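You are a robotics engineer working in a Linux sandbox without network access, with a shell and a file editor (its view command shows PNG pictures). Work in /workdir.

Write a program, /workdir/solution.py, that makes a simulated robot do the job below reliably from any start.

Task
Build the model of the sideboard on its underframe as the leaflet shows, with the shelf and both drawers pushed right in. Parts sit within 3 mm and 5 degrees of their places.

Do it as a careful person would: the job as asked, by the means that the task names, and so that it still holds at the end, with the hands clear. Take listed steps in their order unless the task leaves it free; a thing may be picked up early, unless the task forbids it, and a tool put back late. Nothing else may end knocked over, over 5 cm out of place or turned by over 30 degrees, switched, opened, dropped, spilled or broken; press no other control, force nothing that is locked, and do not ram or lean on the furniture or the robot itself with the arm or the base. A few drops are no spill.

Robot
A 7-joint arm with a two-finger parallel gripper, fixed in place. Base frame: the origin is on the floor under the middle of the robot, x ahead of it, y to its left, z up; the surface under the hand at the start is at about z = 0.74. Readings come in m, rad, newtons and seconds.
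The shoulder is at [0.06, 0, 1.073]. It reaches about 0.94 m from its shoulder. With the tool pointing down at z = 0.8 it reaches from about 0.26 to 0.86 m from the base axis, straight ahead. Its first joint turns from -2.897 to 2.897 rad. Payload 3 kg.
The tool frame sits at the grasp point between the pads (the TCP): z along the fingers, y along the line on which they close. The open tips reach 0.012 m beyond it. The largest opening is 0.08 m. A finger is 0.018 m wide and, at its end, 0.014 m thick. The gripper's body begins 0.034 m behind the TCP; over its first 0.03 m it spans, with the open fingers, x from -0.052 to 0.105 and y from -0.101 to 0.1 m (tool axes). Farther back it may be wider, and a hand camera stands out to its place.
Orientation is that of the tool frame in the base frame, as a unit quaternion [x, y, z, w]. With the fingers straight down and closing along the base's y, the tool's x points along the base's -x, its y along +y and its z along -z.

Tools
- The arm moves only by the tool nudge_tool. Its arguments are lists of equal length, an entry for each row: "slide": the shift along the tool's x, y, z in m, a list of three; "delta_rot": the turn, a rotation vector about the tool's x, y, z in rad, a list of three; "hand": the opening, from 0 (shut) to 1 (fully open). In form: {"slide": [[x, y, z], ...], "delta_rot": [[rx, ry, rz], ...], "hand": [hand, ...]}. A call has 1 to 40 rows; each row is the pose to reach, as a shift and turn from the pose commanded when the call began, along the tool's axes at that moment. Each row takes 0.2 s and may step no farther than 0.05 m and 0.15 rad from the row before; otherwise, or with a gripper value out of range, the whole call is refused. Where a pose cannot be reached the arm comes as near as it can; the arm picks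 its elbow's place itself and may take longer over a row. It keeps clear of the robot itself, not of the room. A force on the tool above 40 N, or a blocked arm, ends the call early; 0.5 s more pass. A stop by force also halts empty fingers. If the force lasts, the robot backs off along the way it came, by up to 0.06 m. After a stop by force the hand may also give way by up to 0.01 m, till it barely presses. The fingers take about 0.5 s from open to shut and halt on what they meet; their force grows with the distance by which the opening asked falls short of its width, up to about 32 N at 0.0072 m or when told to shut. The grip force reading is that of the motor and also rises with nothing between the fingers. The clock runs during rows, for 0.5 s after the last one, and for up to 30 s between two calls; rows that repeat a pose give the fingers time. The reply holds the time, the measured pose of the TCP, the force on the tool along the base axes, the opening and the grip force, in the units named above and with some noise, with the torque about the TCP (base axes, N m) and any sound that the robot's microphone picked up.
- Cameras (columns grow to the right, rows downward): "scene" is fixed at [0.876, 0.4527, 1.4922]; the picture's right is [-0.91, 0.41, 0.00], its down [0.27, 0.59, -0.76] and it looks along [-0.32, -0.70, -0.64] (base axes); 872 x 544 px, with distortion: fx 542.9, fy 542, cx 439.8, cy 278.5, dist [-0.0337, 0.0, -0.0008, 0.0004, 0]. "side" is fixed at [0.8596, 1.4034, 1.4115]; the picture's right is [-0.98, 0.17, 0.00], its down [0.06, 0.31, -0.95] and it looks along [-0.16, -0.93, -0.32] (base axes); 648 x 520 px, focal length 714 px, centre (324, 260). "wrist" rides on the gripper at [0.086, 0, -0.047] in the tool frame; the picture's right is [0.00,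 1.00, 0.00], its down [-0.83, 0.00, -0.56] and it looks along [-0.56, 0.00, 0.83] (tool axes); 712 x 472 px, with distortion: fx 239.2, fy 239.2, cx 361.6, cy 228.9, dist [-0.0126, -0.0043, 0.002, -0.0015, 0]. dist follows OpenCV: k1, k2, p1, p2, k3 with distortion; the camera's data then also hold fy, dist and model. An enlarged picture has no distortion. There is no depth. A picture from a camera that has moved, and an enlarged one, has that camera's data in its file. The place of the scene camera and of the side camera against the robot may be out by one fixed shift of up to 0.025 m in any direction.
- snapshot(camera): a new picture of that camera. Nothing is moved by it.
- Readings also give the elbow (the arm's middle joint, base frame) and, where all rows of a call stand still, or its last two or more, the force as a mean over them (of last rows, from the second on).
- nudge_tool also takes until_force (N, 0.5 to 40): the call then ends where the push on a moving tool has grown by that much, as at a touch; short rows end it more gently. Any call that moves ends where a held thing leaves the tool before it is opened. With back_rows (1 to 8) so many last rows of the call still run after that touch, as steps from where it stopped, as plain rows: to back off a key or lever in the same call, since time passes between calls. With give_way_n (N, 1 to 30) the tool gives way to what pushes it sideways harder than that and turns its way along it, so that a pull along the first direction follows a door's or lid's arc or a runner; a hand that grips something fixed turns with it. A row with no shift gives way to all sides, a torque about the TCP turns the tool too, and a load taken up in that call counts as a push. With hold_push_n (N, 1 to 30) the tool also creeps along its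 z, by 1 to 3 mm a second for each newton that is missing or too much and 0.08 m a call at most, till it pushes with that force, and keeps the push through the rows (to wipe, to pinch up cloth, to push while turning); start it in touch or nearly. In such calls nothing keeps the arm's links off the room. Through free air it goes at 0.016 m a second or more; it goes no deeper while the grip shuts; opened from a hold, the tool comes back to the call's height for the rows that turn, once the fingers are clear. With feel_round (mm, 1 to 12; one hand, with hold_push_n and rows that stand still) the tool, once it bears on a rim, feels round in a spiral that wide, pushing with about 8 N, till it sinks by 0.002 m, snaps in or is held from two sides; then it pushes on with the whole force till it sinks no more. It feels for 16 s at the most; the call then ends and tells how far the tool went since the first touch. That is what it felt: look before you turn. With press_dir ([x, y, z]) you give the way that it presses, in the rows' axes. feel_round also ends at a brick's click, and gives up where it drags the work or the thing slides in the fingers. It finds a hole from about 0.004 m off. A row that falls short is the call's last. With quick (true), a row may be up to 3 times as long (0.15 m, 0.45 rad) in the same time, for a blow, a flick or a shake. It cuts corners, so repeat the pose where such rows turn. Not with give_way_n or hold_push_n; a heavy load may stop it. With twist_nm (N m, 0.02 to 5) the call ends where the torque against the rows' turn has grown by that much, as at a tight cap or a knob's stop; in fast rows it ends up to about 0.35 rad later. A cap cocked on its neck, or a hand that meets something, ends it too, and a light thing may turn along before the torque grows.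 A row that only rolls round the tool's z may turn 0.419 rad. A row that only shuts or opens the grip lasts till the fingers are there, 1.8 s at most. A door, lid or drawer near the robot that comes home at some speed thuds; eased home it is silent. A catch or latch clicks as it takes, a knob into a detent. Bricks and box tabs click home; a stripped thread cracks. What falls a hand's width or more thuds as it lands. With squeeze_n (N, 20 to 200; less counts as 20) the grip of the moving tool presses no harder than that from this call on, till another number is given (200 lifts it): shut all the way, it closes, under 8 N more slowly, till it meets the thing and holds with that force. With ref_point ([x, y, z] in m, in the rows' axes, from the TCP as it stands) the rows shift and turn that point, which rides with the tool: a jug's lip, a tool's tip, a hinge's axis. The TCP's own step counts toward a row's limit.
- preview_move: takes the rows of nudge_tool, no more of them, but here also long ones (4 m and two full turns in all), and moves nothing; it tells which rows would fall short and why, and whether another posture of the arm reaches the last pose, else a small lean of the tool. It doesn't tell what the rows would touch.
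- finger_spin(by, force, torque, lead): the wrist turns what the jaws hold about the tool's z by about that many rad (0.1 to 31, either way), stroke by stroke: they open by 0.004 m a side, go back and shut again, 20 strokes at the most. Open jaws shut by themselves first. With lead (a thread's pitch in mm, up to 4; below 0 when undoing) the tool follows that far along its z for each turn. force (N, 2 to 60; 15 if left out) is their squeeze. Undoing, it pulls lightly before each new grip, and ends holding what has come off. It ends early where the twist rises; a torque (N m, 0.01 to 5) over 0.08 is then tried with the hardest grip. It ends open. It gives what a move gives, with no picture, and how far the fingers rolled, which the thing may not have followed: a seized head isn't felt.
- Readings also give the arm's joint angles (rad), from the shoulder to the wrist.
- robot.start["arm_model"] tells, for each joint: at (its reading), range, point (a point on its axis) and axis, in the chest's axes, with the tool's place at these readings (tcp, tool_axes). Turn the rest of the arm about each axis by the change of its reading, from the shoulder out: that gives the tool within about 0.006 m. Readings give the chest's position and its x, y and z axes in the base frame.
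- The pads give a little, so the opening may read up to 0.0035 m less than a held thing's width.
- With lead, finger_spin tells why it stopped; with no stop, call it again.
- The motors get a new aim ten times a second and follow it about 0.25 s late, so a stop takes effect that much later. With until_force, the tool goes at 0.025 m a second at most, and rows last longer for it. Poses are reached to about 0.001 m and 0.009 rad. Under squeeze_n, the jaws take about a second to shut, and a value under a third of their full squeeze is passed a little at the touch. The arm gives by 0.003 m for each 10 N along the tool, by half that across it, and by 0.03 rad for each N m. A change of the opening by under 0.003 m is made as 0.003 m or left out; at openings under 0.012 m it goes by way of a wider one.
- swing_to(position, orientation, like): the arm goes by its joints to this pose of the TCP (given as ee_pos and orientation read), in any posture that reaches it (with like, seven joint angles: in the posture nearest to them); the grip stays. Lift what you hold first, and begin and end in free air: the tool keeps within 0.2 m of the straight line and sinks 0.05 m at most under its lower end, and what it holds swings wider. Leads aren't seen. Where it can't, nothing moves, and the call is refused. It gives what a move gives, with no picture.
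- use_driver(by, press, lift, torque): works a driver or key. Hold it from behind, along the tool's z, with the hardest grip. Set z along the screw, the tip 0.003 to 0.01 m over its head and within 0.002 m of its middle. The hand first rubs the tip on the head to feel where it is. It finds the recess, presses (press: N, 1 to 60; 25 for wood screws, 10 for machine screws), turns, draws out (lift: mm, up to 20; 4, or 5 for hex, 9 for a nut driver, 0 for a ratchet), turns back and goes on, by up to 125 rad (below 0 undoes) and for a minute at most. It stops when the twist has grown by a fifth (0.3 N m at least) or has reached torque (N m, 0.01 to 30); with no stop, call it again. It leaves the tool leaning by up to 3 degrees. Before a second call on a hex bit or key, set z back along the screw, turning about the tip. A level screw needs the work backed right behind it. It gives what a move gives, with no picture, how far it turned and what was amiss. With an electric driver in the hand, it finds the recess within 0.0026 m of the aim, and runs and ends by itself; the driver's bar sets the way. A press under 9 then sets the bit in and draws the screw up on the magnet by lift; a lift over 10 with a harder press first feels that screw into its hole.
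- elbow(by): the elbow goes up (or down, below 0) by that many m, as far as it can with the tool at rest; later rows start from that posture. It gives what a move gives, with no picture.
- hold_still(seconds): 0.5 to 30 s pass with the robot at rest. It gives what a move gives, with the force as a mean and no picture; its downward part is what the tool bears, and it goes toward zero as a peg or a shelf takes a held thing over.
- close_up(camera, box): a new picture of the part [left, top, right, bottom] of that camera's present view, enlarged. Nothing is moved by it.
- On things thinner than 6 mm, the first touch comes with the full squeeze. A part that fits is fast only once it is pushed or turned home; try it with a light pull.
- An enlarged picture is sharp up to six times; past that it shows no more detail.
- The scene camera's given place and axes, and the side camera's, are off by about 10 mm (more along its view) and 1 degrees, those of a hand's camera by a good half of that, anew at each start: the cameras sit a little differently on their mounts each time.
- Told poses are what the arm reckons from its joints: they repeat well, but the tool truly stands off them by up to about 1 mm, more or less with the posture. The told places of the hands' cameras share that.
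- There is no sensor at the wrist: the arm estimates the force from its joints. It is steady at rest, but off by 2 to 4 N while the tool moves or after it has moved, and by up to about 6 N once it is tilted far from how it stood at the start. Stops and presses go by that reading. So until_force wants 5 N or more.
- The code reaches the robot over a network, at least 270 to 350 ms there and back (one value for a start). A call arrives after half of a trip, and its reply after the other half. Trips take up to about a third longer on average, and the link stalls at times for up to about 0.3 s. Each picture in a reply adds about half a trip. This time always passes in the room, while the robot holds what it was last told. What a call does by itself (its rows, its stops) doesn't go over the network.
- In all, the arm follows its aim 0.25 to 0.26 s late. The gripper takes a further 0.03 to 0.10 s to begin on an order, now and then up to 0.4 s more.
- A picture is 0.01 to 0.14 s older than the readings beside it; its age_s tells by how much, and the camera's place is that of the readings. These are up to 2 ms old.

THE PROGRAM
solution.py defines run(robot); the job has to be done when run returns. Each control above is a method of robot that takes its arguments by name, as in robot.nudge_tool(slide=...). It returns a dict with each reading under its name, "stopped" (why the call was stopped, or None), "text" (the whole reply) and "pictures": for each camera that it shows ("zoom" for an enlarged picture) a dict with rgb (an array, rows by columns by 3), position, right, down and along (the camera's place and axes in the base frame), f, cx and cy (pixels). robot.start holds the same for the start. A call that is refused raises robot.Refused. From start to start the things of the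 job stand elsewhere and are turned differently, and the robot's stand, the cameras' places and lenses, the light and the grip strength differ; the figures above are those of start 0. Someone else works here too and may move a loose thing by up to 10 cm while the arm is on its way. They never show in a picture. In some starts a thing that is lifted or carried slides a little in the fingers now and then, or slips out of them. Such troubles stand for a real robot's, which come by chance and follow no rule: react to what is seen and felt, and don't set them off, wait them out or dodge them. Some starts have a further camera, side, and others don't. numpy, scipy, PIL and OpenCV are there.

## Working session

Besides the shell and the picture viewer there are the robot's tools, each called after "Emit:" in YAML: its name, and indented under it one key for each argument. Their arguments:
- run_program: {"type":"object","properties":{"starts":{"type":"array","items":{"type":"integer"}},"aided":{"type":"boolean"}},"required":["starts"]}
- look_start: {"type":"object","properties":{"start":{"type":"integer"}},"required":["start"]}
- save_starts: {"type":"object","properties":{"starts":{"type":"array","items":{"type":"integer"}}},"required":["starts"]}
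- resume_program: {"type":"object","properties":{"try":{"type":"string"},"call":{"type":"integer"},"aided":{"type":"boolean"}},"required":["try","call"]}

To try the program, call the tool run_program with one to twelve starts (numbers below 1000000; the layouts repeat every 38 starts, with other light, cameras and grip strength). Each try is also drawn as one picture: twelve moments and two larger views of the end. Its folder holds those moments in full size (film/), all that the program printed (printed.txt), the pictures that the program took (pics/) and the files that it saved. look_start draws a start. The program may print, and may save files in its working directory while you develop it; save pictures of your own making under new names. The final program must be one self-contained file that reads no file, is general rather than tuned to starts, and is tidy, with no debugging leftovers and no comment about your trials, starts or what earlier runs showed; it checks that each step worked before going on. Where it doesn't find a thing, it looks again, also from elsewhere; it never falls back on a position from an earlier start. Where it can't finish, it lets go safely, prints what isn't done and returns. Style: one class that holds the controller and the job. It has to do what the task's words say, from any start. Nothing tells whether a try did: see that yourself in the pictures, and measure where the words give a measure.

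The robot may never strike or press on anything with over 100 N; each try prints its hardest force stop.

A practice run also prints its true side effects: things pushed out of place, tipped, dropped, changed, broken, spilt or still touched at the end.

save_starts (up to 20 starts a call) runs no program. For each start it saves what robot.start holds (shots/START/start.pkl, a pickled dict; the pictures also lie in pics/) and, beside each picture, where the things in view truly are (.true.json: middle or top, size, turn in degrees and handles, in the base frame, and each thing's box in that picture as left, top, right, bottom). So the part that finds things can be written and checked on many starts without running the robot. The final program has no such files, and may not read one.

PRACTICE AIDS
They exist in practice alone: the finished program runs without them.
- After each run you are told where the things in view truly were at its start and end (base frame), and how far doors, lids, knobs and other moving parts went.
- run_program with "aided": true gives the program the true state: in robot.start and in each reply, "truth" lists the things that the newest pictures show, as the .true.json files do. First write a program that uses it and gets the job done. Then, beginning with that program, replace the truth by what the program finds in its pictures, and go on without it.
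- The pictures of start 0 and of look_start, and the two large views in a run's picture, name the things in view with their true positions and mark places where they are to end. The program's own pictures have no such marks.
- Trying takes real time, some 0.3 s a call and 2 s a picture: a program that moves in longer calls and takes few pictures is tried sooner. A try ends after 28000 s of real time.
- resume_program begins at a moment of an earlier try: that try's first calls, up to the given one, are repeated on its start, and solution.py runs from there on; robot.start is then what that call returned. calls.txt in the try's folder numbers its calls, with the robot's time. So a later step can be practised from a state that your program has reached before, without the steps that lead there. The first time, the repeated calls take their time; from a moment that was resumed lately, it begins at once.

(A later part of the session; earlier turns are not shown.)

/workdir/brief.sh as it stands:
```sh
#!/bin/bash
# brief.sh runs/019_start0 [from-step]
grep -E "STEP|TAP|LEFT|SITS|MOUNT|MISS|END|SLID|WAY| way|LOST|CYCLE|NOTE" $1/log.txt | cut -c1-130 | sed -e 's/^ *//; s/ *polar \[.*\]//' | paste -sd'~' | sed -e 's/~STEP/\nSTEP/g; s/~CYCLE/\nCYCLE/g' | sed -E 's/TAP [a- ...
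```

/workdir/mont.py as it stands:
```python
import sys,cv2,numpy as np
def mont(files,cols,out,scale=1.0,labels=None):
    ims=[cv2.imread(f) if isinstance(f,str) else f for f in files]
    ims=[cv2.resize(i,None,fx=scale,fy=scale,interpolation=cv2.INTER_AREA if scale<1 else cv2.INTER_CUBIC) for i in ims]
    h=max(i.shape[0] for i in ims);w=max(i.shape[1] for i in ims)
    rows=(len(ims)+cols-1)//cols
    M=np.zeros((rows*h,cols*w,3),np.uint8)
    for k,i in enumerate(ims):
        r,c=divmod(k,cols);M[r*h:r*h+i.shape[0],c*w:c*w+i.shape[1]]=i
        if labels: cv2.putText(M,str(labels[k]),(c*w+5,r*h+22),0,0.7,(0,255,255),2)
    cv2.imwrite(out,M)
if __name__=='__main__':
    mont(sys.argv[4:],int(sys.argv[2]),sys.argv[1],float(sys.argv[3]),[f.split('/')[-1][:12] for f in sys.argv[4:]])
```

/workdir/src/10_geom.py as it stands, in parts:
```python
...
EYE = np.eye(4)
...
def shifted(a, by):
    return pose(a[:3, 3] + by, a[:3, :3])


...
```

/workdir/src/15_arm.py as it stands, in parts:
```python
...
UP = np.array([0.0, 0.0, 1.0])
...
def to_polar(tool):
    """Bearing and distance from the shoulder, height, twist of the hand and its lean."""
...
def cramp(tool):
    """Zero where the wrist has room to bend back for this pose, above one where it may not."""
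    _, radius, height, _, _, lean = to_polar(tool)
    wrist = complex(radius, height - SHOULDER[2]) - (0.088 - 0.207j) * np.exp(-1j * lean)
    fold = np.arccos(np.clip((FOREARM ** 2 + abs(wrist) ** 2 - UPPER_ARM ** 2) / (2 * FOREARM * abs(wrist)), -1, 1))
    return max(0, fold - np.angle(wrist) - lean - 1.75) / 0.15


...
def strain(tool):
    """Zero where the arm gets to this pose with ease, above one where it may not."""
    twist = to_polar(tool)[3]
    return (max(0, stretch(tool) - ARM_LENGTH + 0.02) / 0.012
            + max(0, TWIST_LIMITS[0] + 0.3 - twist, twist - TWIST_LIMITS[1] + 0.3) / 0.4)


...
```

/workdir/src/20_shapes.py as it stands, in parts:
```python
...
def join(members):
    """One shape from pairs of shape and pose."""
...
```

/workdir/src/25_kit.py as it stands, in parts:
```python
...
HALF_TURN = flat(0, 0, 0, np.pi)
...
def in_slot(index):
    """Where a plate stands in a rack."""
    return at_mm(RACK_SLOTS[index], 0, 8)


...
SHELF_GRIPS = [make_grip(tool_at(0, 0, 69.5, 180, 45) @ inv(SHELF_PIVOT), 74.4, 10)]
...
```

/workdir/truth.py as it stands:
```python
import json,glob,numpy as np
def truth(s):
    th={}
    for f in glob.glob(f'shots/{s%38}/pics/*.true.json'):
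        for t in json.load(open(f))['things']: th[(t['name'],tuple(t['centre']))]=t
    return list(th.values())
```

```bash
cd /workdir; cat > /tmp/t.py <<'EOF'
import sys; sys.path.insert(0,'/workdir')
from dev import *
L=pickle.load(open('layouts.pkl','rb'))
for k,(sc,ur,pr) in L.items():
    o=[]
    for turn in (EYE,HALF_TURN):
        t=ur@in_slot(5)@turn@SHELF_GRIPS[0].pose
        p=to_polar(t); o.append('r%.2f tw%.1f lean %.2f %.2f st %.1f cr %.1f'%(p[1],p[3],p[4],p[5],max(strain(t),strain(shifted(t,UP*.07))),cramp(t)))
    print(k,' | '.join(o))
EOF
python3 /tmp/t.py | cut -c1-200
```

```text
0 r0.48 tw1.6 lean -0.78 -0.04 st 0.0 cr 0.0 | r0.48 tw-1.5 lean 0.78 0.05 st 0.0 cr 0.0
1 r0.50 tw1.8 lean -0.76 -0.18 st 0.0 cr 0.0 | r0.51 tw-1.3 lean 0.76 0.19 st 0.0 cr 0.0
2 r0.55 tw1.2 lean -0.73 0.30 st 0.0 cr 0.0 | r0.55 tw-2.0 lean 0.73 -0.29 st 0.5 cr 0.0
3 r0.49 tw1.5 lean -0.78 0.09 st 0.0 cr 0.0 | r0.49 tw-1.7 lean 0.78 -0.08 st 0.0 cr 0.0
4 r0.62 tw1.7 lean -0.78 -0.09 st 0.0 cr 0.0 | r0.62 tw-1.4 lean 0.78 0.10 st 0.0 cr 0.0
5 r0.61 tw2.3 lean -0.61 -0.50 st 0.0 cr 0.0 | r0.62 tw-0.9 lean 0.61 0.50 st 0.0 cr 0.0
6 r0.66 tw2.2 lean -0.65 -0.45 st 0.0 cr 0.0 | r0.66 tw-1.0 lean 0.64 0.45 st 0.0 cr 0.0
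7 r0.50 tw1.9 lean -0.75 -0.22 st 0.0 cr 0.0 | r0.50 tw-1.3 lean 0.75 0.23 st 0.0 cr 0.0
8 r0.56 tw1.9 lean -0.75 -0.22 st 0.0 cr 0.0 | r0.56 tw-1.3 lean 0.75 0.23 st 0.0 cr 0.0
9 r0.55 tw1.9 lean -0.74 -0.27 st 0.0 cr 0.0 | r0.55 tw-1.2 lean 0.74 0.28 st 0.0 cr 0.0
10 r0.49 tw1.6 lean -0.79 -0.00 st 0.0 cr 0.0 | r0.49 tw-1.6 lean 0.79 0.01 st 0.0 cr 0.0
11 r0.50 tw1.1 lean -0.71 0.34 st 0.0 cr 0.0 | r0.50 tw-2.0 lean 0.71 -0.33 st 0.6 cr 0.0
12 r0.59 tw1.9 lean -0.75 -0.25 st 0.0 cr 0.0 | r0.59 tw-1.2 lean 0.74 0.25 st 0.0 cr 0.0
13 r0.57 tw1.0 lean -0.67 0.40 st 0.0 cr 0.0 | r0.57 tw-2.1 lean 0.68 -0.40 st 0.8 cr 0.0
14 r0.57 tw1.7 lean -0.78 -0.11 st 0.0 cr 0.0 | r0.57 tw-1.4 lean 0.78 0.12 st 0.0 cr 0.0
15 r0.65 tw2.1 lean -0.69 -0.37 st 0.0 cr 0.0 | r0.65 tw-1.1 lean 0.69 0.38 st 0.0 cr 0.0
16 r0.55 tw1.7 lean -0.78 -0.11 st 0.0 cr 0.0 | r0.55 tw-1.4 lean 0.78 0.12 st 0.0 cr 0.0
17 r0.61 tw1.6 lean -0.79 0.01 st 0.0 cr 0.0 | r0.61 tw-1.6 lean 0.79 0.00 st 0.0 cr 0.0
18 r0.55 tw1.9 lean -0.75 -0.24 st 0.0 cr 0.0 | r0.55 tw-1.2 lean 0.74 0.25 st 0.0 cr 0.0
19 r0.56 tw2.0 lean -0.72 -0.31 st 0.0 cr 0.0 | r0.57 tw-1.2 lean 0.72 0.31 st 0.0 cr 0.0
20 r0.61 tw2.1 lean -0.69 -0.38 st 0.0 cr 0.0 | r0.62 tw-1.1 lean 0.69 0.38 st 0.0 cr 0.0
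21 r0.58 tw1.8 lean -0.77 -0.15 st 0.0 cr 0.0 | r0.58 tw-1.4 lean 0.77 0.16 st 0.0 cr 0.0
22 r0.55 tw1.7 lean -0.78 -0.09 st 0.0 cr 0.0 | r0.55 tw-1.4 lean 0.78 0.10 st 0.0 cr 0.0
23 r0.55 tw1.9 lean -0.75 -0.25 st 0.0 cr 0.0 | r0.55 tw-1.2 lean 0.74 0.26 st 0.0 cr 0.0
24 r0.60 tw1.5 lean -0.79 0.02 st 0.0 cr 0.0 | r0.60 tw-1.6 lean 0.79 -0.01 st 0.0 cr 0.0
25 r0.59 tw1.4 lean -0.78 0.10 st 0.0 cr 0.0 | r0.59 tw-1.7 lean 0.78 -0.09 st 0.0 cr 0.0
26 r0.53 tw1.6 lean -0.79 -0.02 st 0.0 cr 0.0 | r0.53 tw-1.5 lean 0.78 0.03 st 0.0 cr 0.0
27 r0.65 tw2.2 lean -0.65 -0.43 st 0.0 cr 0.0 | r0.65 tw-1.0 lean 0.65 0.44 st 0.0 cr 0.0
28 r0.49 tw1.5 lean -0.78 0.04 st 0.0 cr 0.0 | r0.49 tw-1.6 lean 0.78 -0.03 st 0.0 cr 0.0
29 r0.46 tw1.5 lean -0.78 0.03 st 0.0 cr 0.0 | r0.46 tw-1.6 lean 0.79 -0.02 st 0.0 cr 0.0
30 r0.56 tw1.7 lean -0.78 -0.07 st 0.0 cr 0.0 | r0.56 tw-1.5 lean 0.78 0.08 st 0.0 cr 0.0
31 r0.69 tw2.0 lean -0.71 -0.33 st 0.0 cr 0.0 | r0.69 tw-1.1 lean 0.71 0.34 st 0.0 cr 0.0
32 r0.52 tw1.2 lean -0.73 0.28 st 0.0 cr 0.0 | r0.51 tw-1.9 lean 0.74 -0.27 st 0.4 cr 0.0
33 r0.48 tw2.0 lean -0.71 -0.34 st 0.0 cr 0.0 | r0.48 tw-1.1 lean 0.70 0.35 st 0.0 cr 0.0
34 r0.54 tw2.1 lean -0.68 -0.40 st 0.0 cr 0.0 | r0.55 tw-1.0 lean 0.67 0.40 st 0.0 cr 0.0
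35 r0.59 tw1.5 lean -0.78 0.05 st 0.0 cr 0.0 | r0.59 tw-1.6 lean 0.78 -0.04 st 0.0 cr 0.0
36 r0.48 tw1.3 lean -0.76 0.18 st 0.0 cr 0.0 | r0.48 tw-1.8 lean 0.77 -0.17 st 0.1 cr 0.0
37 r0.54 tw1.7 lean -0.78 -0.12 st 0.0 cr 0.0 | r0.55 tw-1.4 lean 0.77 0.13 st 0.0 cr 0.0
```

Emit:
run_program:
  starts: [29,33,10,1,6,3,4,5,7,8,11,12]

```text
start 29: the program ran to its end; ended at 843 s after 443 calls; force stops 0; side effects: none; picture: runs/026_start29/film.png
truly, at the start (base frame, m): model underframe middle [0.517, 0.092, 0.762], turned -91.0 degrees; bottom board middle [0.413, 0.306, 0.746], turned -90.0 degrees; top board middle [0.322, 0.27, 0.746], turned -87.0 degrees; bottom board middle [0.424, -0.085, 0.746], turned 88.0 degrees; top board middle [0.341, -0.148, 0.746], turned -94.0 degrees; upright middle [0.592, 0.493, 0.801], turned 176.0 degrees; upright middle [0.627, 0.491, 0.801], turned 176.0 degrees; grooved upright middle [0.523, 0.499, 0.801], turned 176.0 degrees; grooved upright middle [0.557, 0.496, 0.801], turned 176.0 degrees; upright middle [0.662, 0.488, 0.801], turned 176.0 degrees; wide back panel middle [0.629, -0.291, 0.795], turned -105.0 degrees; narrow back panel middle [0.663, -0.299, 0.795], turned -105.0 degrees; narrow back panel middle [0.697, -0.308, 0.795], turned -105.0 degrees; wide back panel middle [0.731, -0.317, 0.795], turned -105.0 degrees; striped model door middle [0.561, -0.273, 0.795], turned -105.0 degrees; striped model door middle [0.595, -0.282, 0.795], turned -105.0 degrees
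truly, at the end (base frame, m): model underframe middle [0.519, 0.092, 0.762], turned -90.0 degrees; bottom board middle [0.497, 0.092, 0.781], turned -90.0 degrees; top board middle [0.497, 0.092, 0.879], turned -90.0 degrees; bottom board middle [0.542, 0.092, 0.781], turned 90.0 degrees; top board middle [0.542, 0.092, 0.878], turned 90.0 degrees; upright middle [0.52, 0.17, 0.83], turned 89.0 degrees; upright middle [0.52, 0.255, 0.83], turned 90.0 degrees; grooved upright middle [0.519, 0.092, 0.83], turned -91.0 degrees; grooved upright middle [0.519, 0.014, 0.83], turned 90.0 degrees; upright middle [0.518, -0.071, 0.83], turned 90.0 degrees; wide back panel middle [0.559, 0.212, 0.828], turned 90.0 degrees; narrow back panel middle [0.558, 0.131, 0.828], turned 90.0 degrees; narrow back panel middle [0.558, 0.053, 0.828], turned 90.0 degrees; wide back panel middle [0.557, -0.028, 0.828], turned -90.0 degrees; striped model door middle [0.48, 0.213, 0.828], turned -91.0 degrees; striped model door middle [0.478, -0.028, 0.828], turned -90.0 degrees
Stopped: the drawer doesn't go right in. Not done: lower drawer, upper drawer.

start 33: the program ran to its end; ended at 610 s after 313 calls; force stops 0; side effects: none; picture: runs/026_start33/film.png
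truly, at the start (base frame, m): model underframe middle [0.479, -0.161, 0.762], turned -95.0 degrees; bottom board middle [0.373, 0.054, 0.746], turned -87.0 degrees; top board middle [0.282, 0.073, 0.746], turned -88.0 degrees; bottom board middle [0.365, -0.329, 0.746], turned 89.0 degrees; top board middle [0.28, -0.327, 0.746], turned -85.0 degrees; upright middle [0.599, 0.215, 0.801], turned 169.0 degrees; upright middle [0.634, 0.208, 0.801], turned 169.0 degrees; grooved upright middle [0.531, 0.228, 0.801], turned 169.0 degrees; grooved upright middle [0.565, 0.221, 0.801], turned 169.0 degrees; upright middle [0.668, 0.201, 0.801], turned 169.0 degrees; wide back panel middle [0.56, -0.549, 0.795], turned -98.0 degrees; narrow back panel middle [0.595, -0.554, 0.795], turned -98.0 degrees; narrow back panel middle [0.63, -0.558, 0.795], turned -98.0 degrees; wide back panel middle [0.665, -0.563, 0.795], turned -98.0 degrees; striped model door middle [0.491, -0.54, 0.795], turned -98.0 degrees; striped model door middle [0.526, -0.544, 0.795], turned -98.0 degrees
truly, at the end (base frame, m): model underframe middle [0.479, -0.162, 0.762], turned -95.0 degrees; bottom board middle [0.502, -0.164, 0.781], turned 85.0 degrees; top board middle [0.282, 0.073, 0.746], turned -88.0 degrees; bottom board middle [0.457, -0.16, 0.781], turned -95.0 degrees; top board middle [0.28, -0.327, 0.746], turned -85.0 degrees; upright middle [0.486, -0.085, 0.83], turned 85.0 degrees; upright middle [0.494, 0.0, 0.83], turned 85.0 degrees; grooved upright middle [0.479, -0.162, 0.83], turned -95.0 degrees; grooved upright middle [0.473, -0.24, 0.83], turned 85.0 degrees; upright middle [0.465, -0.325, 0.83], turned 85.0 degrees; wide back panel middle [0.528, -0.046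, 0.828], turned -95.0 degrees; narrow back panel middle [0.521, -0.127, 0.828], turned -95.0 degrees; narrow back panel middle [0.514, -0.204, 0.828], turned -95.0 degrees; wide back panel middle [0.507, -0.285, 0.828], turned -95.0 degrees; striped model door middle [0.451, -0.038, 0.828], turned -95.0 degrees; striped model door middle [0.43, -0.278, 0.828], turned -95.0 degrees
Stopped: the arm doesn't get to where it has to be. Not done: back top board, front top board, shelf, lower drawer, upper drawer.

start 10: the program ran to its end; ended at 661 s after 357 calls; force stops 0; side effects: none; picture: runs/026_start10/film.png
truly, at the start (base frame, m): model underframe middle [0.461, -0.285, 0.762], turned -135.0 degrees; bottom board middle [0.455, -0.051, 0.746], turned -134.0 degrees; top board middle [0.418, 0.027, 0.746], turned -135.0 degrees; bottom board middle [0.192, -0.317, 0.746], turned 45.0 degrees; top board middle [0.116, -0.277, 0.746], turned -131.0 degrees; upright middle [0.738, -0.142, 0.801], turned 131.0 degrees; upright middle [0.761, -0.168, 0.801], turned 131.0 degrees; grooved upright middle [0.692, -0.089, 0.801], turned 131.0 degrees; grooved upright middle [0.715, -0.115, 0.801], turned 131.0 degrees; upright middle [0.784, -0.194, 0.801], turned 131.0 degrees; wide back panel middle [0.144, -0.603, 0.795], turned -112.0 degrees; narrow back panel middle [0.176, -0.616, 0.795], turned -112.0 degrees; narrow back panel middle [0.209, -0.629, 0.795], turned -112.0 degrees; wide back panel middle [0.241, -0.642, 0.795], turned -112.0 degrees; striped model door middle [0.079, -0.577, 0.795], turned -112.0 degrees; striped model door middle [0.111, -0.59, 0.795], turned -112.0 degrees
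truly, at the end (base frame, m): model underframe middle [0.464, -0.288, 0.762], turned -135.0 degrees; bottom board middle [0.448, -0.272, 0.781], turned -135.0 degrees; top board middle [0.448, -0.272, 0.878], turned -135.0 degrees; bottom board middle [0.48, -0.304, 0.781], turned 45.0 degrees; top board middle [0.48, -0.305, 0.878], turned 45.0 degrees; upright middle [0.519, -0.233, 0.83], turned 44.0 degrees; upright middle [0.579, -0.174, 0.83], turned 45.0 degrees; grooved upright middle [0.464, -0.288, 0.83], turned -136.0 degrees; grooved upright middle [0.408, -0.343, 0.83], turned 45.0 degrees; upright middle [0.348, -0.403, 0.83], turned 44.0 degrees; wide back panel middle [0.577, -0.231, 0.828], turned 45.0 degrees; narrow back panel middle [0.519, -0.288, 0.828], turned 45.0 degrees; narrow back panel middle [0.464, -0.343, 0.828], turned 45.0 degrees; wide back panel middle [0.406, -0.4, 0.828], turned -135.0 degrees; striped model door middle [0.522, -0.176, 0.828], turned -135.0 degrees; striped model door middle [0.351, -0.345, 0.828], turned -135.0 degrees
Stopped: the arm can't rise. Not done: lower drawer, upper drawer.

start 1: the program ran to its end; ended at 719 s after 392 calls; force stops 0; side effects: none; picture: runs/026_start1/film.png
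truly, at the start (base frame, m): model underframe middle [0.552, -0.007, 0.762], turned -87.0 degrees; bottom board middle [0.41, 0.226, 0.746], turned -92.0 degrees; top board middle [0.34, 0.195, 0.746], turned -90.0 degrees; bottom board middle [0.42, -0.233, 0.746], turned 86.0 degrees; top board middle [0.315, -0.184, 0.745], turned 83.0 degrees; upright middle [0.555, 0.395, 0.801], turned 174.0 degrees; upright middle [0.59, 0.391, 0.801], turned 174.0 degrees; grooved upright middle [0.485, 0.402, 0.801], turned 174.0 degrees; grooved upright middle [0.52, 0.398, 0.801], turned 174.0 degrees; upright middle [0.625, 0.388, 0.801], turned 174.0 degrees; wide back panel middle [0.603, -0.383, 0.795], turned -101.0 degrees; narrow back panel middle [0.637, -0.389, 0.795], turned -101.0 degrees; narrow back panel middle [0.672, -0.396, 0.795], turned -101.0 degrees; wide back panel middle [0.706, -0.403, 0.795], turned -101.0 degrees; striped model door middle [0.534, -0.37, 0.795], turned -101.0 degrees; striped model door middle [0.568, -0.376, 0.795], turned -101.0 degrees
truly, at the end (base frame, m): model underframe middle [0.557, -0.008, 0.762], turned -86.0 degrees; bottom board middle [0.535, -0.009, 0.781], turned -86.0 degrees; top board middle [0.535, -0.009, 0.878], turned 94.0 degrees; bottom board middle [0.58, -0.006, 0.781], turned 94.0 degrees; top board middle [0.58, -0.006, 0.879], turned 94.0 degrees; upright middle [0.552, 0.071, 0.83], turned 94.0 degrees; upright middle [0.546, 0.155, 0.83], turned 94.0 degrees; grooved upright middle [0.558, -0.007, 0.83], turned -87.0 degrees; grooved upright middle [0.563, -0.085, 0.83], turned 94.0 degrees; upright middle [0.569, -0.17, 0.83], turned 94.0 degrees; wide back panel middle [0.589, 0.115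, 0.828], turned 94.0 degrees; narrow back panel middle [0.593, 0.035, 0.828], turned 94.0 degrees; narrow back panel middle [0.604, -0.043, 0.828], turned -86.0 degrees; wide back panel middle [0.606, -0.124, 0.828], turned -86.0 degrees; striped model door middle [0.511, 0.11, 0.828], turned -86.0 degrees; striped model door middle [0.527, -0.13, 0.828], turned -86.0 degrees
Stopped: the shelf doesn't go right in. Not done: shelf, lower drawer, upper drawer.

start 6: the program ran to its end; ended at 84 s after 31 calls; force stops 0; side effects: none; picture: runs/026_start6/film.png
truly, at the start (base frame, m): model underframe middle [0.435, -0.483, 0.762], turned 66.0 degrees; bottom board middle [0.456, -0.206, 0.746], turned -140.0 degrees; top board middle [0.368, -0.159, 0.746], turned -138.0 degrees; bottom board middle [0.144, -0.518, 0.746], turned 45.0 degrees; top board middle [0.108, -0.44, 0.746], turned -129.0 degrees; upright middle [0.733, -0.238, 0.801], turned 122.0 degrees; upright middle [0.751, -0.268, 0.801], turned 122.0 degrees; grooved upright middle [0.696, -0.179, 0.801], turned 122.0 degrees; grooved upright middle [0.714, -0.208, 0.801], turned 122.0 degrees; upright middle [0.77, -0.298, 0.801], turned 122.0 degrees; wide back panel middle [0.129, -0.77, 0.795], turned -151.0 degrees; narrow back panel middle [0.146, -0.801, 0.795], turned -151.0 degrees; narrow back panel middle [0.163, -0.832, 0.795], turned -151.0 degrees; wide back panel middle [0.18, -0.862, 0.795], turned -151.0 degrees; striped model door middle [0.096, -0.709, 0.795], turned -151.0 degrees; striped model door middle [0.112, -0.74, 0.795], turned -151.0 degrees
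truly, at the end (base frame, m): model underframe middle [0.435, -0.483, 0.762], turned 66.0 degrees; bottom board middle [0.455, -0.206, 0.746], turned -140.0 degrees; top board middle [0.368, -0.159, 0.746], turned -138.0 degrees; bottom board middle [0.144, -0.518, 0.746], turned 45.0 degrees; top board middle [0.108, -0.44, 0.746], turned -129.0 degrees; upright middle [0.733, -0.238, 0.801], turned 122.0 degrees; upright middle [0.751, -0.268, 0.801], turned 122.0 degrees; grooved upright middle [0.696, -0.179, 0.801], turned 122.0 degrees; grooved upright middle [0.714, -0.208, 0.801], turned 122.0 degrees; upright middle [0.77, -0.298, 0.801], turned 122.0 degrees; wide back panel middle [0.129, -0.77, 0.795], turned -151.0 degrees; narrow back panel middle [0.146, -0.801, 0.795], turned -151.0 degrees; narrow back panel middle [0.163, -0.832, 0.795], turned -151.0 degrees; wide back panel middle [0.18, -0.862, 0.795], turned -151.0 degrees; striped model door middle [0.096, -0.709, 0.795], turned -151.0 degrees; striped model door middle [0.112, -0.74, 0.795], turned -151.0 degrees
Stopped: the bottom board slipped out of the fingers. Not done: back bottom board, front bottom board, grooved upright, grooved upright, upright, upright, upright, back panel, back panel, back panel, back panel, door, door, back top board, front top board, shelf, lower drawer, upper drawer.

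start 3: the program ran to its end; ended at 734 s after 392 calls; force stops 0; side effects: model drawer is still touched; picture: runs/026_start3/film.png
truly, at the start (base frame, m): model underframe middle [0.487, -0.277, 0.762], turned -139.0 degrees; bottom board middle [0.543, -0.05, 0.746], turned -136.0 degrees; top board middle [0.478, -0.001, 0.746], turned -138.0 degrees; bottom board middle [0.257, -0.359, 0.746], turned 45.0 degrees; top board middle [0.169, -0.291, 0.746], turned -136.0 degrees; upright middle [0.777, 0.004, 0.801], turned 130.0 degrees; upright middle [0.799, -0.023, 0.801], turned 130.0 degrees; grooved upright middle [0.732, 0.058, 0.801], turned 130.0 degrees; grooved upright middle [0.754, 0.031, 0.801], turned 130.0 degrees; upright middle [0.822, -0.049, 0.801], turned 130.0 degrees; wide back panel middle [0.297, -0.631, 0.795], turned -129.0 degrees; narrow back panel middle [0.324, -0.653, 0.795], turned -129.0 degrees; narrow back panel middle [0.351, -0.675, 0.795], turned -129.0 degrees; wide back panel middle [0.379, -0.697, 0.795], turned -129.0 degrees; striped model door middle [0.242, -0.587, 0.795], turned -129.0 degrees; striped model door middle [0.269, -0.609, 0.795], turned -129.0 degrees
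truly, at the end (base frame, m): model underframe middle [0.493, -0.278, 0.762], turned -140.0 degrees; bottom board middle [0.479, -0.26, 0.781], turned -140.0 degrees; top board middle [0.479, -0.261, 0.878], turned -140.0 degrees; bottom board middle [0.508, -0.295, 0.781], turned 40.0 degrees; top board middle [0.508, -0.295, 0.878], turned 40.0 degrees; upright middle [0.553, -0.227, 0.83], turned 40.0 degrees; upright middle [0.618, -0.173, 0.83], turned 40.0 degrees; grooved upright middle [0.494, -0.278, 0.83], turned -140.0 degrees; grooved upright middle [0.434, -0.328, 0.83], turned 41.0 degrees; upright middle [0.369, -0.382, 0.83], turned 40.0 degrees; wide back panel middle [0.611, -0.23, 0.828], turned 40.0 degrees; narrow back panel middle [0.548, -0.282, 0.828], turned 40.0 degrees; narrow back panel middle [0.489, -0.332, 0.828], turned 40.0 degrees; wide back panel middle [0.426, -0.385, 0.828], turned 40.0 degrees; striped model door middle [0.56, -0.17, 0.828], turned -140.0 degrees; striped model door middle [0.376, -0.326, 0.828], turned -140.0 degrees
Stopped: it found no way there; nothing moved. Not done: lower drawer, upper drawer.

start 4: the program ran to its end; ended at 122 s after 50 calls; force stops 0; side effects: none; picture: runs/026_start4/film.png
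truly, at the start (base frame, m): model underframe middle [0.443, 0.48, 0.762], turned 140.0 degrees; bottom board middle [0.166, 0.49, 0.746], turned -48.0 degrees; top board middle [0.094, 0.455, 0.746], turned -47.0 degrees; bottom board middle [0.437, 0.237, 0.746], turned 141.0 degrees; top board middle [0.38, 0.161, 0.746], turned -41.0 degrees; upright middle [0.178, 0.76, 0.801], turned -123.0 degrees; upright middle [0.198, 0.789, 0.801], turned -123.0 degrees; grooved upright middle [0.14, 0.701, 0.801], turned -123.0 degrees; grooved upright middle [0.159, 0.73, 0.801], turned -123.0 degrees; upright middle [0.217, 0.818, 0.801], turned -123.0 degrees; wide back panel middle [0.742, 0.244, 0.795], turned -39.0 degrees; narrow back panel middle [0.764, 0.271, 0.795], turned -39.0 degrees; narrow back panel middle [0.786, 0.298, 0.795], turned -39.0 degrees; wide back panel middle [0.808, 0.325, 0.795], turned -39.0 degrees; striped model door middle [0.698, 0.189, 0.795], turned -39.0 degrees; striped model door middle [0.72, 0.216, 0.795], turned -39.0 degrees
truly, at the end (base frame, m): model underframe middle [0.444, 0.48, 0.762], turned 140.0 degrees; bottom board middle [0.373, 0.417, 0.745], turned -40.0 degrees; top board middle [0.094, 0.455, 0.746], turned -47.0 degrees; bottom board middle [0.459, 0.497, 0.781], turned 140.0 degrees; top board middle [0.38, 0.161, 0.746], turned -41.0 degrees; upright middle [0.178, 0.76, 0.801], turned -123.0 degrees; upright middle [0.198, 0.789, 0.801], turned -123.0 degrees; grooved upright middle [0.14, 0.701, 0.801], turned -123.0 degrees; grooved upright middle [0.159, 0.73, 0.801], turned -123.0 degrees; upright middle [0.217, 0.818, 0.801], turned -123.0 degrees; wide back panel middle [0.742, 0.244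, 0.795], turned -39.0 degrees; narrow back panel middle [0.764, 0.271, 0.795], turned -39.0 degrees; narrow back panel middle [0.786, 0.298, 0.795], turned -39.0 degrees; wide back panel middle [0.808, 0.325, 0.795], turned -39.0 degrees; striped model door middle [0.698, 0.189, 0.795], turned -39.0 degrees; striped model door middle [0.72, 0.216, 0.795], turned -39.0 degrees
Stopped: the bottom board slipped out of the fingers. Not done: front bottom board, grooved upright, grooved upright, upright, upright, upright, back panel, back panel, back panel, back panel, door, door, back top board, front top board, shelf, lower drawer, upper drawer.

start 5: the program ran to its end; ended at 881 s after 472 calls; force stops 2, the hardest at 40 N; side effects: none; picture: runs/026_start5/film.png
truly, at the start (base frame, m): model underframe middle [0.62, -0.054, 0.762], turned 117.0 degrees; bottom board middle [0.418, 0.166, 0.746], turned -91.0 degrees; top board middle [0.349, 0.156, 0.746], turned -90.0 degrees; bottom board middle [0.414, -0.295, 0.746], turned 87.0 degrees; top board middle [0.328, -0.212, 0.746], turned -85.0 degrees; upright middle [0.558, 0.365, 0.801], turned 173.0 degrees; upright middle [0.593, 0.36, 0.801], turned 173.0 degrees; grooved upright middle [0.489, 0.374, 0.801], turned 173.0 degrees; grooved upright middle [0.524, 0.369, 0.801], turned 173.0 degrees; upright middle [0.628, 0.356, 0.801], turned 173.0 degrees; wide back panel middle [0.546, -0.433, 0.795], turned -87.0 degrees; narrow back panel middle [0.581, -0.431, 0.795], turned -87.0 degrees; narrow back panel middle [0.616, -0.429, 0.795], turned -87.0 degrees; wide back panel middle [0.651, -0.427, 0.795], turned -87.0 degrees; striped model door middle [0.476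, -0.437, 0.795], turned -87.0 degrees; striped model door middle [0.511, -0.435, 0.795], turned -87.0 degrees
truly, at the end (base frame, m): model underframe middle [0.624, -0.056, 0.762], turned 118.0 degrees; bottom board middle [0.644, -0.046, 0.781], turned 118.0 degrees; top board middle [0.644, -0.046, 0.878], turned 118.0 degrees; bottom board middle [0.604, -0.066, 0.781], turned -62.0 degrees; top board middle [0.604, -0.066, 0.878], turned -62.0 degrees; upright middle [0.588, 0.013, 0.83], turned 117.0 degrees; upright middle [0.549, 0.089, 0.83], turned 117.0 degrees; grooved upright middle [0.624, -0.056, 0.83], turned -63.0 degrees; grooved upright middle [0.661, -0.125, 0.83], turned 118.0 degrees; upright middle [0.7, -0.2, 0.83], turned 117.0 degrees; wide back panel middle [0.602, 0.068, 0.828], turned -63.0 degrees; narrow back panel middle [0.64, -0.004, 0.828], turned -63.0 degrees; narrow back panel middle [0.677, -0.072, 0.828], turned -62.0 degrees; wide back panel middle [0.714, -0.145, 0.828], turned -62.0 degrees; striped model door middle [0.534, 0.033, 0.828], turned -63.0 degrees; striped model door middle [0.645, -0.181, 0.828], turned -62.0 degrees
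The sideboard is built.

start 7: the program ran to its end; ended at 774 s after 415 calls; force stops 2, the hardest at 40 N; side effects: model top is still touched; picture: runs/026_start7/film.png
truly, at the start (base frame, m): model underframe middle [0.544, -0.03, 0.762], turned -87.0 degrees; bottom board middle [0.421, 0.204, 0.746], turned -90.0 degrees; top board middle [0.34, 0.199, 0.746], turned -89.0 degrees; bottom board middle [0.416, -0.249, 0.746], turned 87.0 degrees; top board middle [0.318, -0.219, 0.746], turned -87.0 degrees; upright middle [0.549, 0.401, 0.801], turned 178.0 degrees; upright middle [0.584, 0.4, 0.801], turned 178.0 degrees; grooved upright middle [0.479, 0.404, 0.801], turned 178.0 degrees; grooved upright middle [0.514, 0.403, 0.801], turned 178.0 degrees; upright middle [0.619, 0.398, 0.801], turned 178.0 degrees; wide back panel middle [0.564, -0.386, 0.795], turned -94.0 degrees; narrow back panel middle [0.599, -0.388, 0.795], turned -94.0 degrees; narrow back panel middle [0.634, -0.391, 0.795], turned -94.0 degrees; wide back panel middle [0.669, -0.393, 0.795], turned -94.0 degrees; striped model door middle [0.494, -0.382, 0.795], turned -94.0 degrees; striped model door middle [0.529, -0.384, 0.795], turned -94.0 degrees
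truly, at the end (base frame, m): model underframe middle [0.545, -0.032, 0.762], turned -87.0 degrees; bottom board middle [0.568, -0.031, 0.781], turned 93.0 degrees; top board middle [0.523, -0.033, 0.878], turned 94.0 degrees; bottom board middle [0.523, -0.034, 0.781], turned -87.0 degrees; top board middle [0.568, -0.031, 0.878], turned -86.0 degrees; upright middle [0.54, 0.045, 0.83], turned 93.0 degrees; upright middle [0.536, 0.13, 0.83], turned 93.0 degrees; grooved upright middle [0.545, -0.032, 0.83], turned -87.0 degrees; grooved upright middle [0.55, -0.11, 0.83], turned 93.0 degrees; upright middle [0.555, -0.195, 0.83], turned 93.0 degrees; wide back panel middle [0.577, 0.09, 0.828], turned 93.0 degrees; narrow back panel middle [0.582, 0.009, 0.828], turned -87.0 degrees; narrow back panel middle [0.586, -0.069, 0.828], turned -87.0 degrees; wide back panel middle [0.591, -0.15, 0.828], turned -86.0 degrees; striped model door middle [0.494, 0.086, 0.828], turned -87.0 degrees; striped model door middle [0.514, -0.154, 0.828], turned -86.0 degrees
Stopped: the arm doesn't get to where it has to be. Not done: upper drawer.

start 8: the program ran to its end; ended at 127 s after 53 calls; force stops 0; side effects: none; picture: runs/026_start8/film.png
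truly, at the start (base frame, m): model underframe middle [0.597, 0.032, 0.762], turned -79.0 degrees; bottom board middle [0.41, 0.176, 0.746], turned -92.0 degrees; top board middle [0.319, 0.208, 0.746], turned -93.0 degrees; bottom board middle [0.419, -0.244, 0.746], turned 94.0 degrees; top board middle [0.323, -0.181, 0.746], turned -89.0 degrees; upright middle [0.565, 0.408, 0.801], turned 178.0 degrees; upright middle [0.6, 0.407, 0.801], turned 178.0 degrees; grooved upright middle [0.495, 0.41, 0.801], turned 178.0 degrees; grooved upright middle [0.53, 0.409, 0.801], turned 178.0 degrees; upright middle [0.635, 0.406, 0.801], turned 178.0 degrees; wide back panel middle [0.562, -0.366, 0.795], turned -85.0 degrees; narrow back panel middle [0.597, -0.363, 0.795], turned -85.0 degrees; narrow back panel middle [0.632, -0.36, 0.795], turned -85.0 degrees; wide back panel middle [0.667, -0.357, 0.795], turned -85.0 degrees; striped model door middle [0.492, -0.372, 0.795], turned -85.0 degrees; striped model door middle [0.527, -0.369, 0.795], turned -85.0 degrees
truly, at the end (base frame, m): model underframe middle [0.599, 0.032, 0.762], turned -79.0 degrees; bottom board middle [0.621, 0.036, 0.781], turned 101.0 degrees; top board middle [0.319, 0.208, 0.746], turned -93.0 degrees; bottom board middle [0.535, 0.021, 0.762], turned -78.0 degrees; top board middle [0.323, -0.181, 0.746], turned -89.0 degrees; upright middle [0.565, 0.408, 0.801], turned 178.0 degrees; upright middle [0.6, 0.407, 0.801], turned 178.0 degrees; grooved upright middle [0.495, 0.41, 0.801], turned 178.0 degrees; grooved upright middle [0.53, 0.409, 0.801], turned 178.0 degrees; upright middle [0.635, 0.406, 0.801], turned 178.0 degrees; wide back panel middle [0.562, -0.366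, 0.795], turned -85.0 degrees; narrow back panel middle [0.597, -0.363, 0.795], turned -85.0 degrees; narrow back panel middle [0.632, -0.36, 0.795], turned -85.0 degrees; wide back panel middle [0.667, -0.357, 0.795], turned -85.0 degrees; striped model door middle [0.492, -0.372, 0.795], turned -85.0 degrees; striped model door middle [0.527, -0.369, 0.795], turned -85.0 degrees
Stopped: the bottom board slipped out of the fingers. Not done: front bottom board, grooved upright, grooved upright, upright, upright, upright, back panel, back panel, back panel, back panel, door, door, back top board, front top board, shelf, lower drawer, upper drawer.

start 11: the program ran to its end; ended at 190 s after 90 calls; force stops 0; side effects: none; picture: runs/026_start11/film.png
truly, at the start (base frame, m): model underframe middle [0.586, 0.146, 0.762], turned -108.0 degrees; bottom board middle [0.428, 0.362, 0.746], turned -94.0 degrees; top board middle [0.339, 0.407, 0.746], turned -86.0 degrees; bottom board middle [0.428, -0.102, 0.745], turned -83.0 degrees; top board middle [0.341, -0.028, 0.746], turned -89.0 degrees; upright middle [0.589, 0.56, 0.801], turned 176.0 degrees; upright middle [0.624, 0.557, 0.801], turned 176.0 degrees; grooved upright middle [0.52, 0.565, 0.801], turned 176.0 degrees; grooved upright middle [0.554, 0.562, 0.801], turned 176.0 degrees; upright middle [0.659, 0.555, 0.801], turned 176.0 degrees; wide back panel middle [0.592, -0.244, 0.795], turned -115.0 degrees; narrow back panel middle [0.624, -0.259, 0.795], turned -115.0 degrees; narrow back panel middle [0.656, -0.273, 0.795], turned -115.0 degrees; wide back panel middle [0.688, -0.288, 0.795], turned -115.0 degrees; striped model door middle [0.529, -0.214,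 0.795], turned -115.0 degrees; striped model door middle [0.561, -0.229, 0.795], turned -115.0 degrees
truly, at the end (base frame, m): model underframe middle [0.587, 0.146, 0.762], turned -108.0 degrees; bottom board middle [0.566, 0.153, 0.781], turned -108.0 degrees; top board middle [0.339, 0.407, 0.746], turned -86.0 degrees; bottom board middle [0.608, 0.139, 0.781], turned 72.0 degrees; top board middle [0.341, -0.028, 0.746], turned -89.0 degrees; upright middle [0.589, 0.56, 0.801], turned 176.0 degrees; upright middle [0.624, 0.557, 0.801], turned 176.0 degrees; grooved upright middle [0.587, 0.146, 0.83], turned -108.0 degrees; grooved upright middle [0.425, 0.123, 0.743], turned 175.0 degrees; upright middle [0.659, 0.555, 0.801], turned 176.0 degrees; wide back panel middle [0.592, -0.244, 0.795], turned -115.0 degrees; narrow back panel middle [0.624, -0.259, 0.795], turned -115.0 degrees; narrow back panel middle [0.656, -0.273, 0.795], turned -115.0 degrees; wide back panel middle [0.688, -0.288, 0.795], turned -115.0 degrees; striped model door middle [0.529, -0.214, 0.795], turned -115.0 degrees; striped model door middle [0.561, -0.229, 0.795], turned -115.0 degrees
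Stopped: the grooved upright slipped out of the fingers. Not done: grooved upright, upright, upright, upright, back panel, back panel, back panel, back panel, door, door, back top board, front top board, shelf, lower drawer, upper drawer.

start 12: the program ran to its end; ended at 688 s after 378 calls; force stops 0; side effects: model shelf is still touched; picture: runs/026_start12/film.png
truly, at the start (base frame, m): model underframe middle [0.455, -0.412, 0.762], turned -126.0 degrees; bottom board middle [0.529, -0.109, 0.746], turned -137.0 degrees; top board middle [0.452, -0.018, 0.745], turned 39.0 degrees; bottom board middle [0.259, -0.357, 0.746], turned 51.0 degrees; top board middle [0.111, -0.357, 0.745], turned 51.0 degrees; upright middle [0.738, -0.105, 0.801], turned 147.0 degrees; upright middle [0.768, -0.124, 0.801], turned 147.0 degrees; grooved upright middle [0.679, -0.067, 0.801], turned 147.0 degrees; grooved upright middle [0.709, -0.086, 0.801], turned 147.0 degrees; upright middle [0.797, -0.143, 0.801], turned 147.0 degrees; wide back panel middle [0.165, -0.629, 0.795], turned -148.0 degrees; narrow back panel middle [0.184, -0.658, 0.795], turned -148.0 degrees; narrow back panel middle [0.202, -0.688, 0.795], turned -148.0 degrees; wide back panel middle [0.221, -0.718, 0.795], turned -148.0 degrees; striped model door middle [0.128, -0.569, 0.795], turned -148.0 degrees; striped model door middle [0.147, -0.599, 0.795], turned -148.0 degrees
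truly, at the end (base frame, m): model underframe middle [0.456, -0.414, 0.762], turned -126.0 degrees; bottom board middle [0.439, -0.4, 0.781], turned -126.0 degrees; top board middle [0.438, -0.4, 0.88], turned -126.0 degrees; bottom board middle [0.474, -0.427, 0.781], turned 54.0 degrees; top board middle [0.474, -0.427, 0.88], turned 54.0 degrees; upright middle [0.502, -0.351, 0.83], turned 54.0 degrees; upright middle [0.553, -0.282, 0.83], turned 54.0 degrees; grooved upright middle [0.456, -0.413, 0.83], turned -127.0 degrees; grooved upright middle [0.41, -0.476, 0.83], turned 54.0 degrees; upright middle [0.36, -0.545, 0.83], turned 54.0 degrees; wide back panel middle [0.555, -0.336, 0.828], turned 54.0 degrees; narrow back panel middle [0.506, -0.402, 0.828], turned -126.0 degrees; narrow back panel middle [0.46, -0.465, 0.828], turned -126.0 degrees; wide back panel middle [0.412, -0.531, 0.828], turned -126.0 degrees; striped model door middle [0.5, -0.296, 0.828], turned -126.0 degrees; striped model door middle [0.353, -0.487, 0.828], turned -126.0 degrees
Stopped: row 1 steps farther than a row can; nothing moved. Not done: shelf, lower drawer, upper drawer.
```

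```bash
cd /workdir; for s in 29 33 10 1 3 5 7 12; do echo "== $s"; ./brief.sh runs/026_start$s 0 330 | awk '/NOTE|MISS|LOST|SLID|WAY|END/' | cut -c1-420; done
```

```text
== 29
NOTE unwind [-1.054, -0.293, 1.229, 2.143, 0.305, 1.117, 1.274]
STEP 4 upright~e 0.48~NOTE unwind [1.297, -0.108, -1.281, 2.529, -0.173, 0.649, 0.168]~T 10.5 -1.8~LEFT 0.0~off 0.3 sup 0.76
STEP 13 back top board~e 0.03~NOTE panels 0.6/0.93 1.0/0.68 0.4/0.96 0.5/0.90~T 10.5 -1.6~LEFT 1.0~off 0.8 sup 0.92
STEP 14 front top board~e 0.02~NOTE panels 0.2/0.97 0.4/0.97~T 10.5 -3.1~LEFT 0.5~off 1.7 sup 0.85
STEP 15 shelf~e 0.07~NOTE unwind [1.438, -0.428, -1.236, 2.515, -0.55, 0.855, -0.939]~SLIDE at 0 0 shove 0.5 held 0.1~way 27.0~WAY [0.10 -27.84 -0.12 | 4.3 -2.2 -2.0]~WAY [0.20 -0.38 -0.00 | -0.6 -0.4 0.5]
STEP 16 lower drawer~e 7.80~NOTE unwind [2.0, 0.749, -1.482, 2.784, 1.744, 0.504, -0.976]~e 0.00~394 t772 send n23  err [-0.25 0.11 30.31 | 3.2 214.8 2.9] F[-1.8, 0.7, -1.1] q-0.3,-0.1,0.9,3.0,1.2,-0.1,-0.7 w69.2 [38.88 -113.3~NOTE unwind [-0.321, -0.075, 0.862, 2.99, 1.23, -0.099, -0.681]~SLIDE at 0 0 shove 0.4 held 0.3~way 29.
== 33
NOTE unwind [-1.745, -0.71, 1.339, 2.107, 0.719, 1.307, 0.977]
STEP 13 back top board~e 0.08~NOTE panels 0.6/0.94 0.8/0.64 0.5/0.98 0.5/0.95~309 t598 send n28  err [-0.32 -0.11 138.33 | 1.6 -0.1 -3.6] F[1.4, 0.3, 0.6] q1.3,-1.6,-1.1,3.0,-1.1,1.6,-0.4 w52.2  MISS~NOTE unwind [1.299, -1.56, -1.082, 3.035, -1.082, 1.609, -0.401]~312 t610 send n23  err [0.08 0.69 139.13 | -1.1 -3 -3.6] F[1.5, 1
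== 10
STEP 13 back top board~e 0.03~NOTE panels 0.6/0.91 0.5/0.53 0.3/0.84 0.5/0.87~T 10.5 -2.4~LEFT 0.6~off 1.3 sup 0.89
STEP 14 front top board~e 0.02~NOTE panels 0.2/0.95 0.6/0.96~T 10.5 -3.1~LEFT 0.7~off 1.6 sup 0.85
STEP 15 shelf~e 0.08~SLIDE at 0 0 shove -0.4 held 0.3~way 21.0~WAY [-0.08 -19.21 0.06 | -2.3 1.6 0.8]~WAY [-1.09 -0.89 0.38 | -3.6 9.8 -5.3]
STEP 16 lower drawer~e 2.16~NOTE unwind [1.765, -0.23, -2.162, 2.587, 1.737, -0.325, -1.468]~354 t658 send n10  err [-47.88 38.46 -171.93 | -132.6 -120.4 7.0] F[-0.1, 1.8, 1.9] q1.9,-0.3,-2.5,2.2,2.7,-0.6,-2.6 w79.7  MISS~356 t661 send n10  err [-102.34 83.04 -163.13 | -127.3 -137.8 -103.8] F[-0.4, 0.4, 0.4] q2.0,-0.2,-2.6,2.2,2
== 1
STEP 2 grooved upright~e 0.48~NOTE unwind [-1.302, 0.459, 1.211, 2.454, -0.744, 0.656, -1.117]~T 10.5 -2.4~LEFT 0.4~off 1.1 sup 0.69
STEP 13 back top board~e 0.03~NOTE panels 0.5/0.94 0.5/0.93 0.4/0.70 0.4/0.96~T 10.5 -3.1~LEFT 0.4~off 1.4 sup 0.92
STEP 14 front top board~e 0.03~NOTE panels 0.2/0.91 0.5/0.94~T 10.5 -3.1~LEFT 0.4~off 1.2 sup 0.86
STEP 15 shelf~e 0.07~SLIDE at 0 0 shove 0 held 0.2~way 20.0~WAY [-0.79 -15.21 0.37 | -1.8 3 -6.7]~NOTE shoved at 10.0~WAY [-0.22 -10.75 0.12 | -3.5 3.7 1.1]~WAY [-0.10 2.20 -0.16 | 0.6 1.1 -0.2]~WAY [0.05 2.24 -0.11 | 0.6 0.3 1.1]~WAY [0.05 2.15 -0.09 | 0.7 0.4 1.0]~END real 1237
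== 3
STEP 13 back top board~e 0.03~NOTE panels 0.7/0.91 1.6/0.62 0.8/0.96 0.2/0.95~T 10.5 -2.2~LEFT 0.7~off 0.8 sup 0.90
STEP 14 front top board~e 0.02~NOTE panels 0.7/0.95 0.6/0.93~T 10.5 -2.8~LEFT 0.6~off 1.9 sup 0.90
STEP 15 shelf~e 0.07~SLIDE at 0 0 shove 0.2 held 0.2~way 25.0~WAY [-0.16 -27.47 0.07 | 6.5 -1.3 -3.2]~WAY [-0.22 0.88 0.20 | 6 1.3 -1.6]
STEP 16 lower drawer~e 11.98~NOTE unwind [1.037, 0.634, -1.339, 2.648, 1.585, 0.367, -0.808]~e 0.06~389 t727 send n22  err [-0.18 0.06 17.69 | 92 76.7 -2.2] F[0.0, 0.7, 0.1] q-0.5,0.1,-0.3,2.7,-2.0,0.0,2.1 w69.1 [39.16 -109.49 ~NOTE unwind [-0.492, 0.084, -0.264, 2.707, -1.963, 0.023, 2.082]~END real 1350
== 5
STEP 9 back panel~e 0.11~T 92 -2.6~T 6 -2.8~LEFT 0.6~off 2.7 sup 0.75~NOTE stand up narrow panel [1.29 0.64 -1.28 | -2.3 4.7 14.3]~off 0.4 sup 0.95
STEP 13 back top board~e 0.03~NOTE panels 0.8/0.97 0.9/0.92 0.6/0.65 0.3/0.92~T 10.5 -2.5~LEFT 0.8~off 1.1 sup 0.91
STEP 14 front top board~e 0.02~NOTE panels 0.5/0.93 0.1/0.97~NOTE unwind [-2.253, -0.197, 2.108, 2.155, 0.213, 0.899, -0.738]~T 10.5 -2.7~LEFT -0.0~off 1 sup 0.88
STEP 15 shelf~e 0.07~SLIDE at 0 0 shove -0.1 held 0.0~way 21.0~WAY [0.31 -28.16 -0.01 | -4.4 -2 0.5]~WAY [0.15 0.56 -0.04 | 2.1 -0.3 1.7]
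STEP 16 lower drawer~e 3.28~e 0.41~SLIDE at 0 0 shove 0.5 held 1.4~way 31.0~WAY [-0.13 -33.01 0.49 | -10.3 5.8 -3.0]~WAY [0.96 0.04 -0.82 | -9.1 -16.2 6.6]
STEP 17 upper drawer~e 11.99~NOTE unwind [-1.698, 1.028, 1.127, 2.372, -1.494, 0.323, 0.068]~NOTE unwind [-0.431, 0.492, -0.028, 1.998, 0.037, 0.656, -3.163]~e 0.00~SLIDE at 0 0 shove -0.1 held 0.1~way 20.0~WAY [0.34 -20.12 -0.46 | 0.1 -3.9 2.5]~WAY [-0.21 0.67 -0.41 | -3.8 1 -4.7]~END real 1566
== 7
STEP 13 back top board~e 0.02~NOTE panels 0.6/0.96 0.3/0.57 0.2/0.83 0.2/0.97~T 10.5 -3.4~LEFT 0.5~off 1.3 sup 0.92
STEP 14 front top board~e 0.03~NOTE panels 0.8/0.97 0.8/0.94~T 10.5 -2.3~LEFT 1.0~off 1.6 sup 0.85
STEP 15 shelf~e 0.08~SLIDE at 0 0 shove -0.1 held 0.1~way 21.0~WAY [0.27 -20.56 0.29 | -1.7 -0.3 1.2]~WAY [0.32 -0.83 -0.50 | 2.2 -3.5 0.9]
STEP 16 lower drawer~e 0.13~SLIDE at 0 0 shove 0.2 held 0.1~way 31.0~WAY [0.01 -31.94 0.20 | 2.2 0.8 -1.2]~WAY [-0.13 -0.78 0.14 | -11.5 3.6 1.9]
STEP 17 upper drawer~e 13.87~NOTE unwind [-1.754, -0.538, 1.785, 2.716, 2.19, 0.538, -1.955]~NOTE unwind [-0.126, 0.202, -0.387, 2.403, 0.846, 0.443, -1.553]~END real 1366
== 12
STEP 7 back panel~e 0.12~NOTE unwind [-2.082, 0.82, 1.189, 1.874, -0.878, 1.086, 0.098]~T 92 -2.1~T 6 -3.0~LEFT 0.4~off 0.4 sup 0.98
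STEP 13 back top board~e 0.02~NOTE panels 0.9/0.92 0.8/0.69 0.2/0.77 0.2/0.92~T 10.5 -3.1~LEFT 0.8~off 1.1 sup 0.90
STEP 14 front top board~e 0.02~NOTE panels 0.2/0.95 0.5/0.96~T 10.5 -3.4~LEFT 1.9~T 10.5 -2.4~LEFT -0.2~off 0.5 sup 0.83
STEP 15 shelf~e 0.08~SLIDE at 0 0 shove 0 held 31.4~357 t665 send n3  err [-3.09 2.04 -6.92 | 40.9 59.8 -0.1] F[-2.2, -0.7, -0.5] q-1.9,0.5,0.9,2.8,0.1,-0.6,-0.7 w74.6 [39.27 -53.90~358 t666 send n3  err [-2.89 1.84 -5.82 | 44.1 61.4 -0.8] F[-1.5, 0.6, -1.1] q-1.9,0.5,0.8,2.8,0.0,-0.6,-0.6 w74.6 [39.30 -53.75 ~359 t667 send n3  
```

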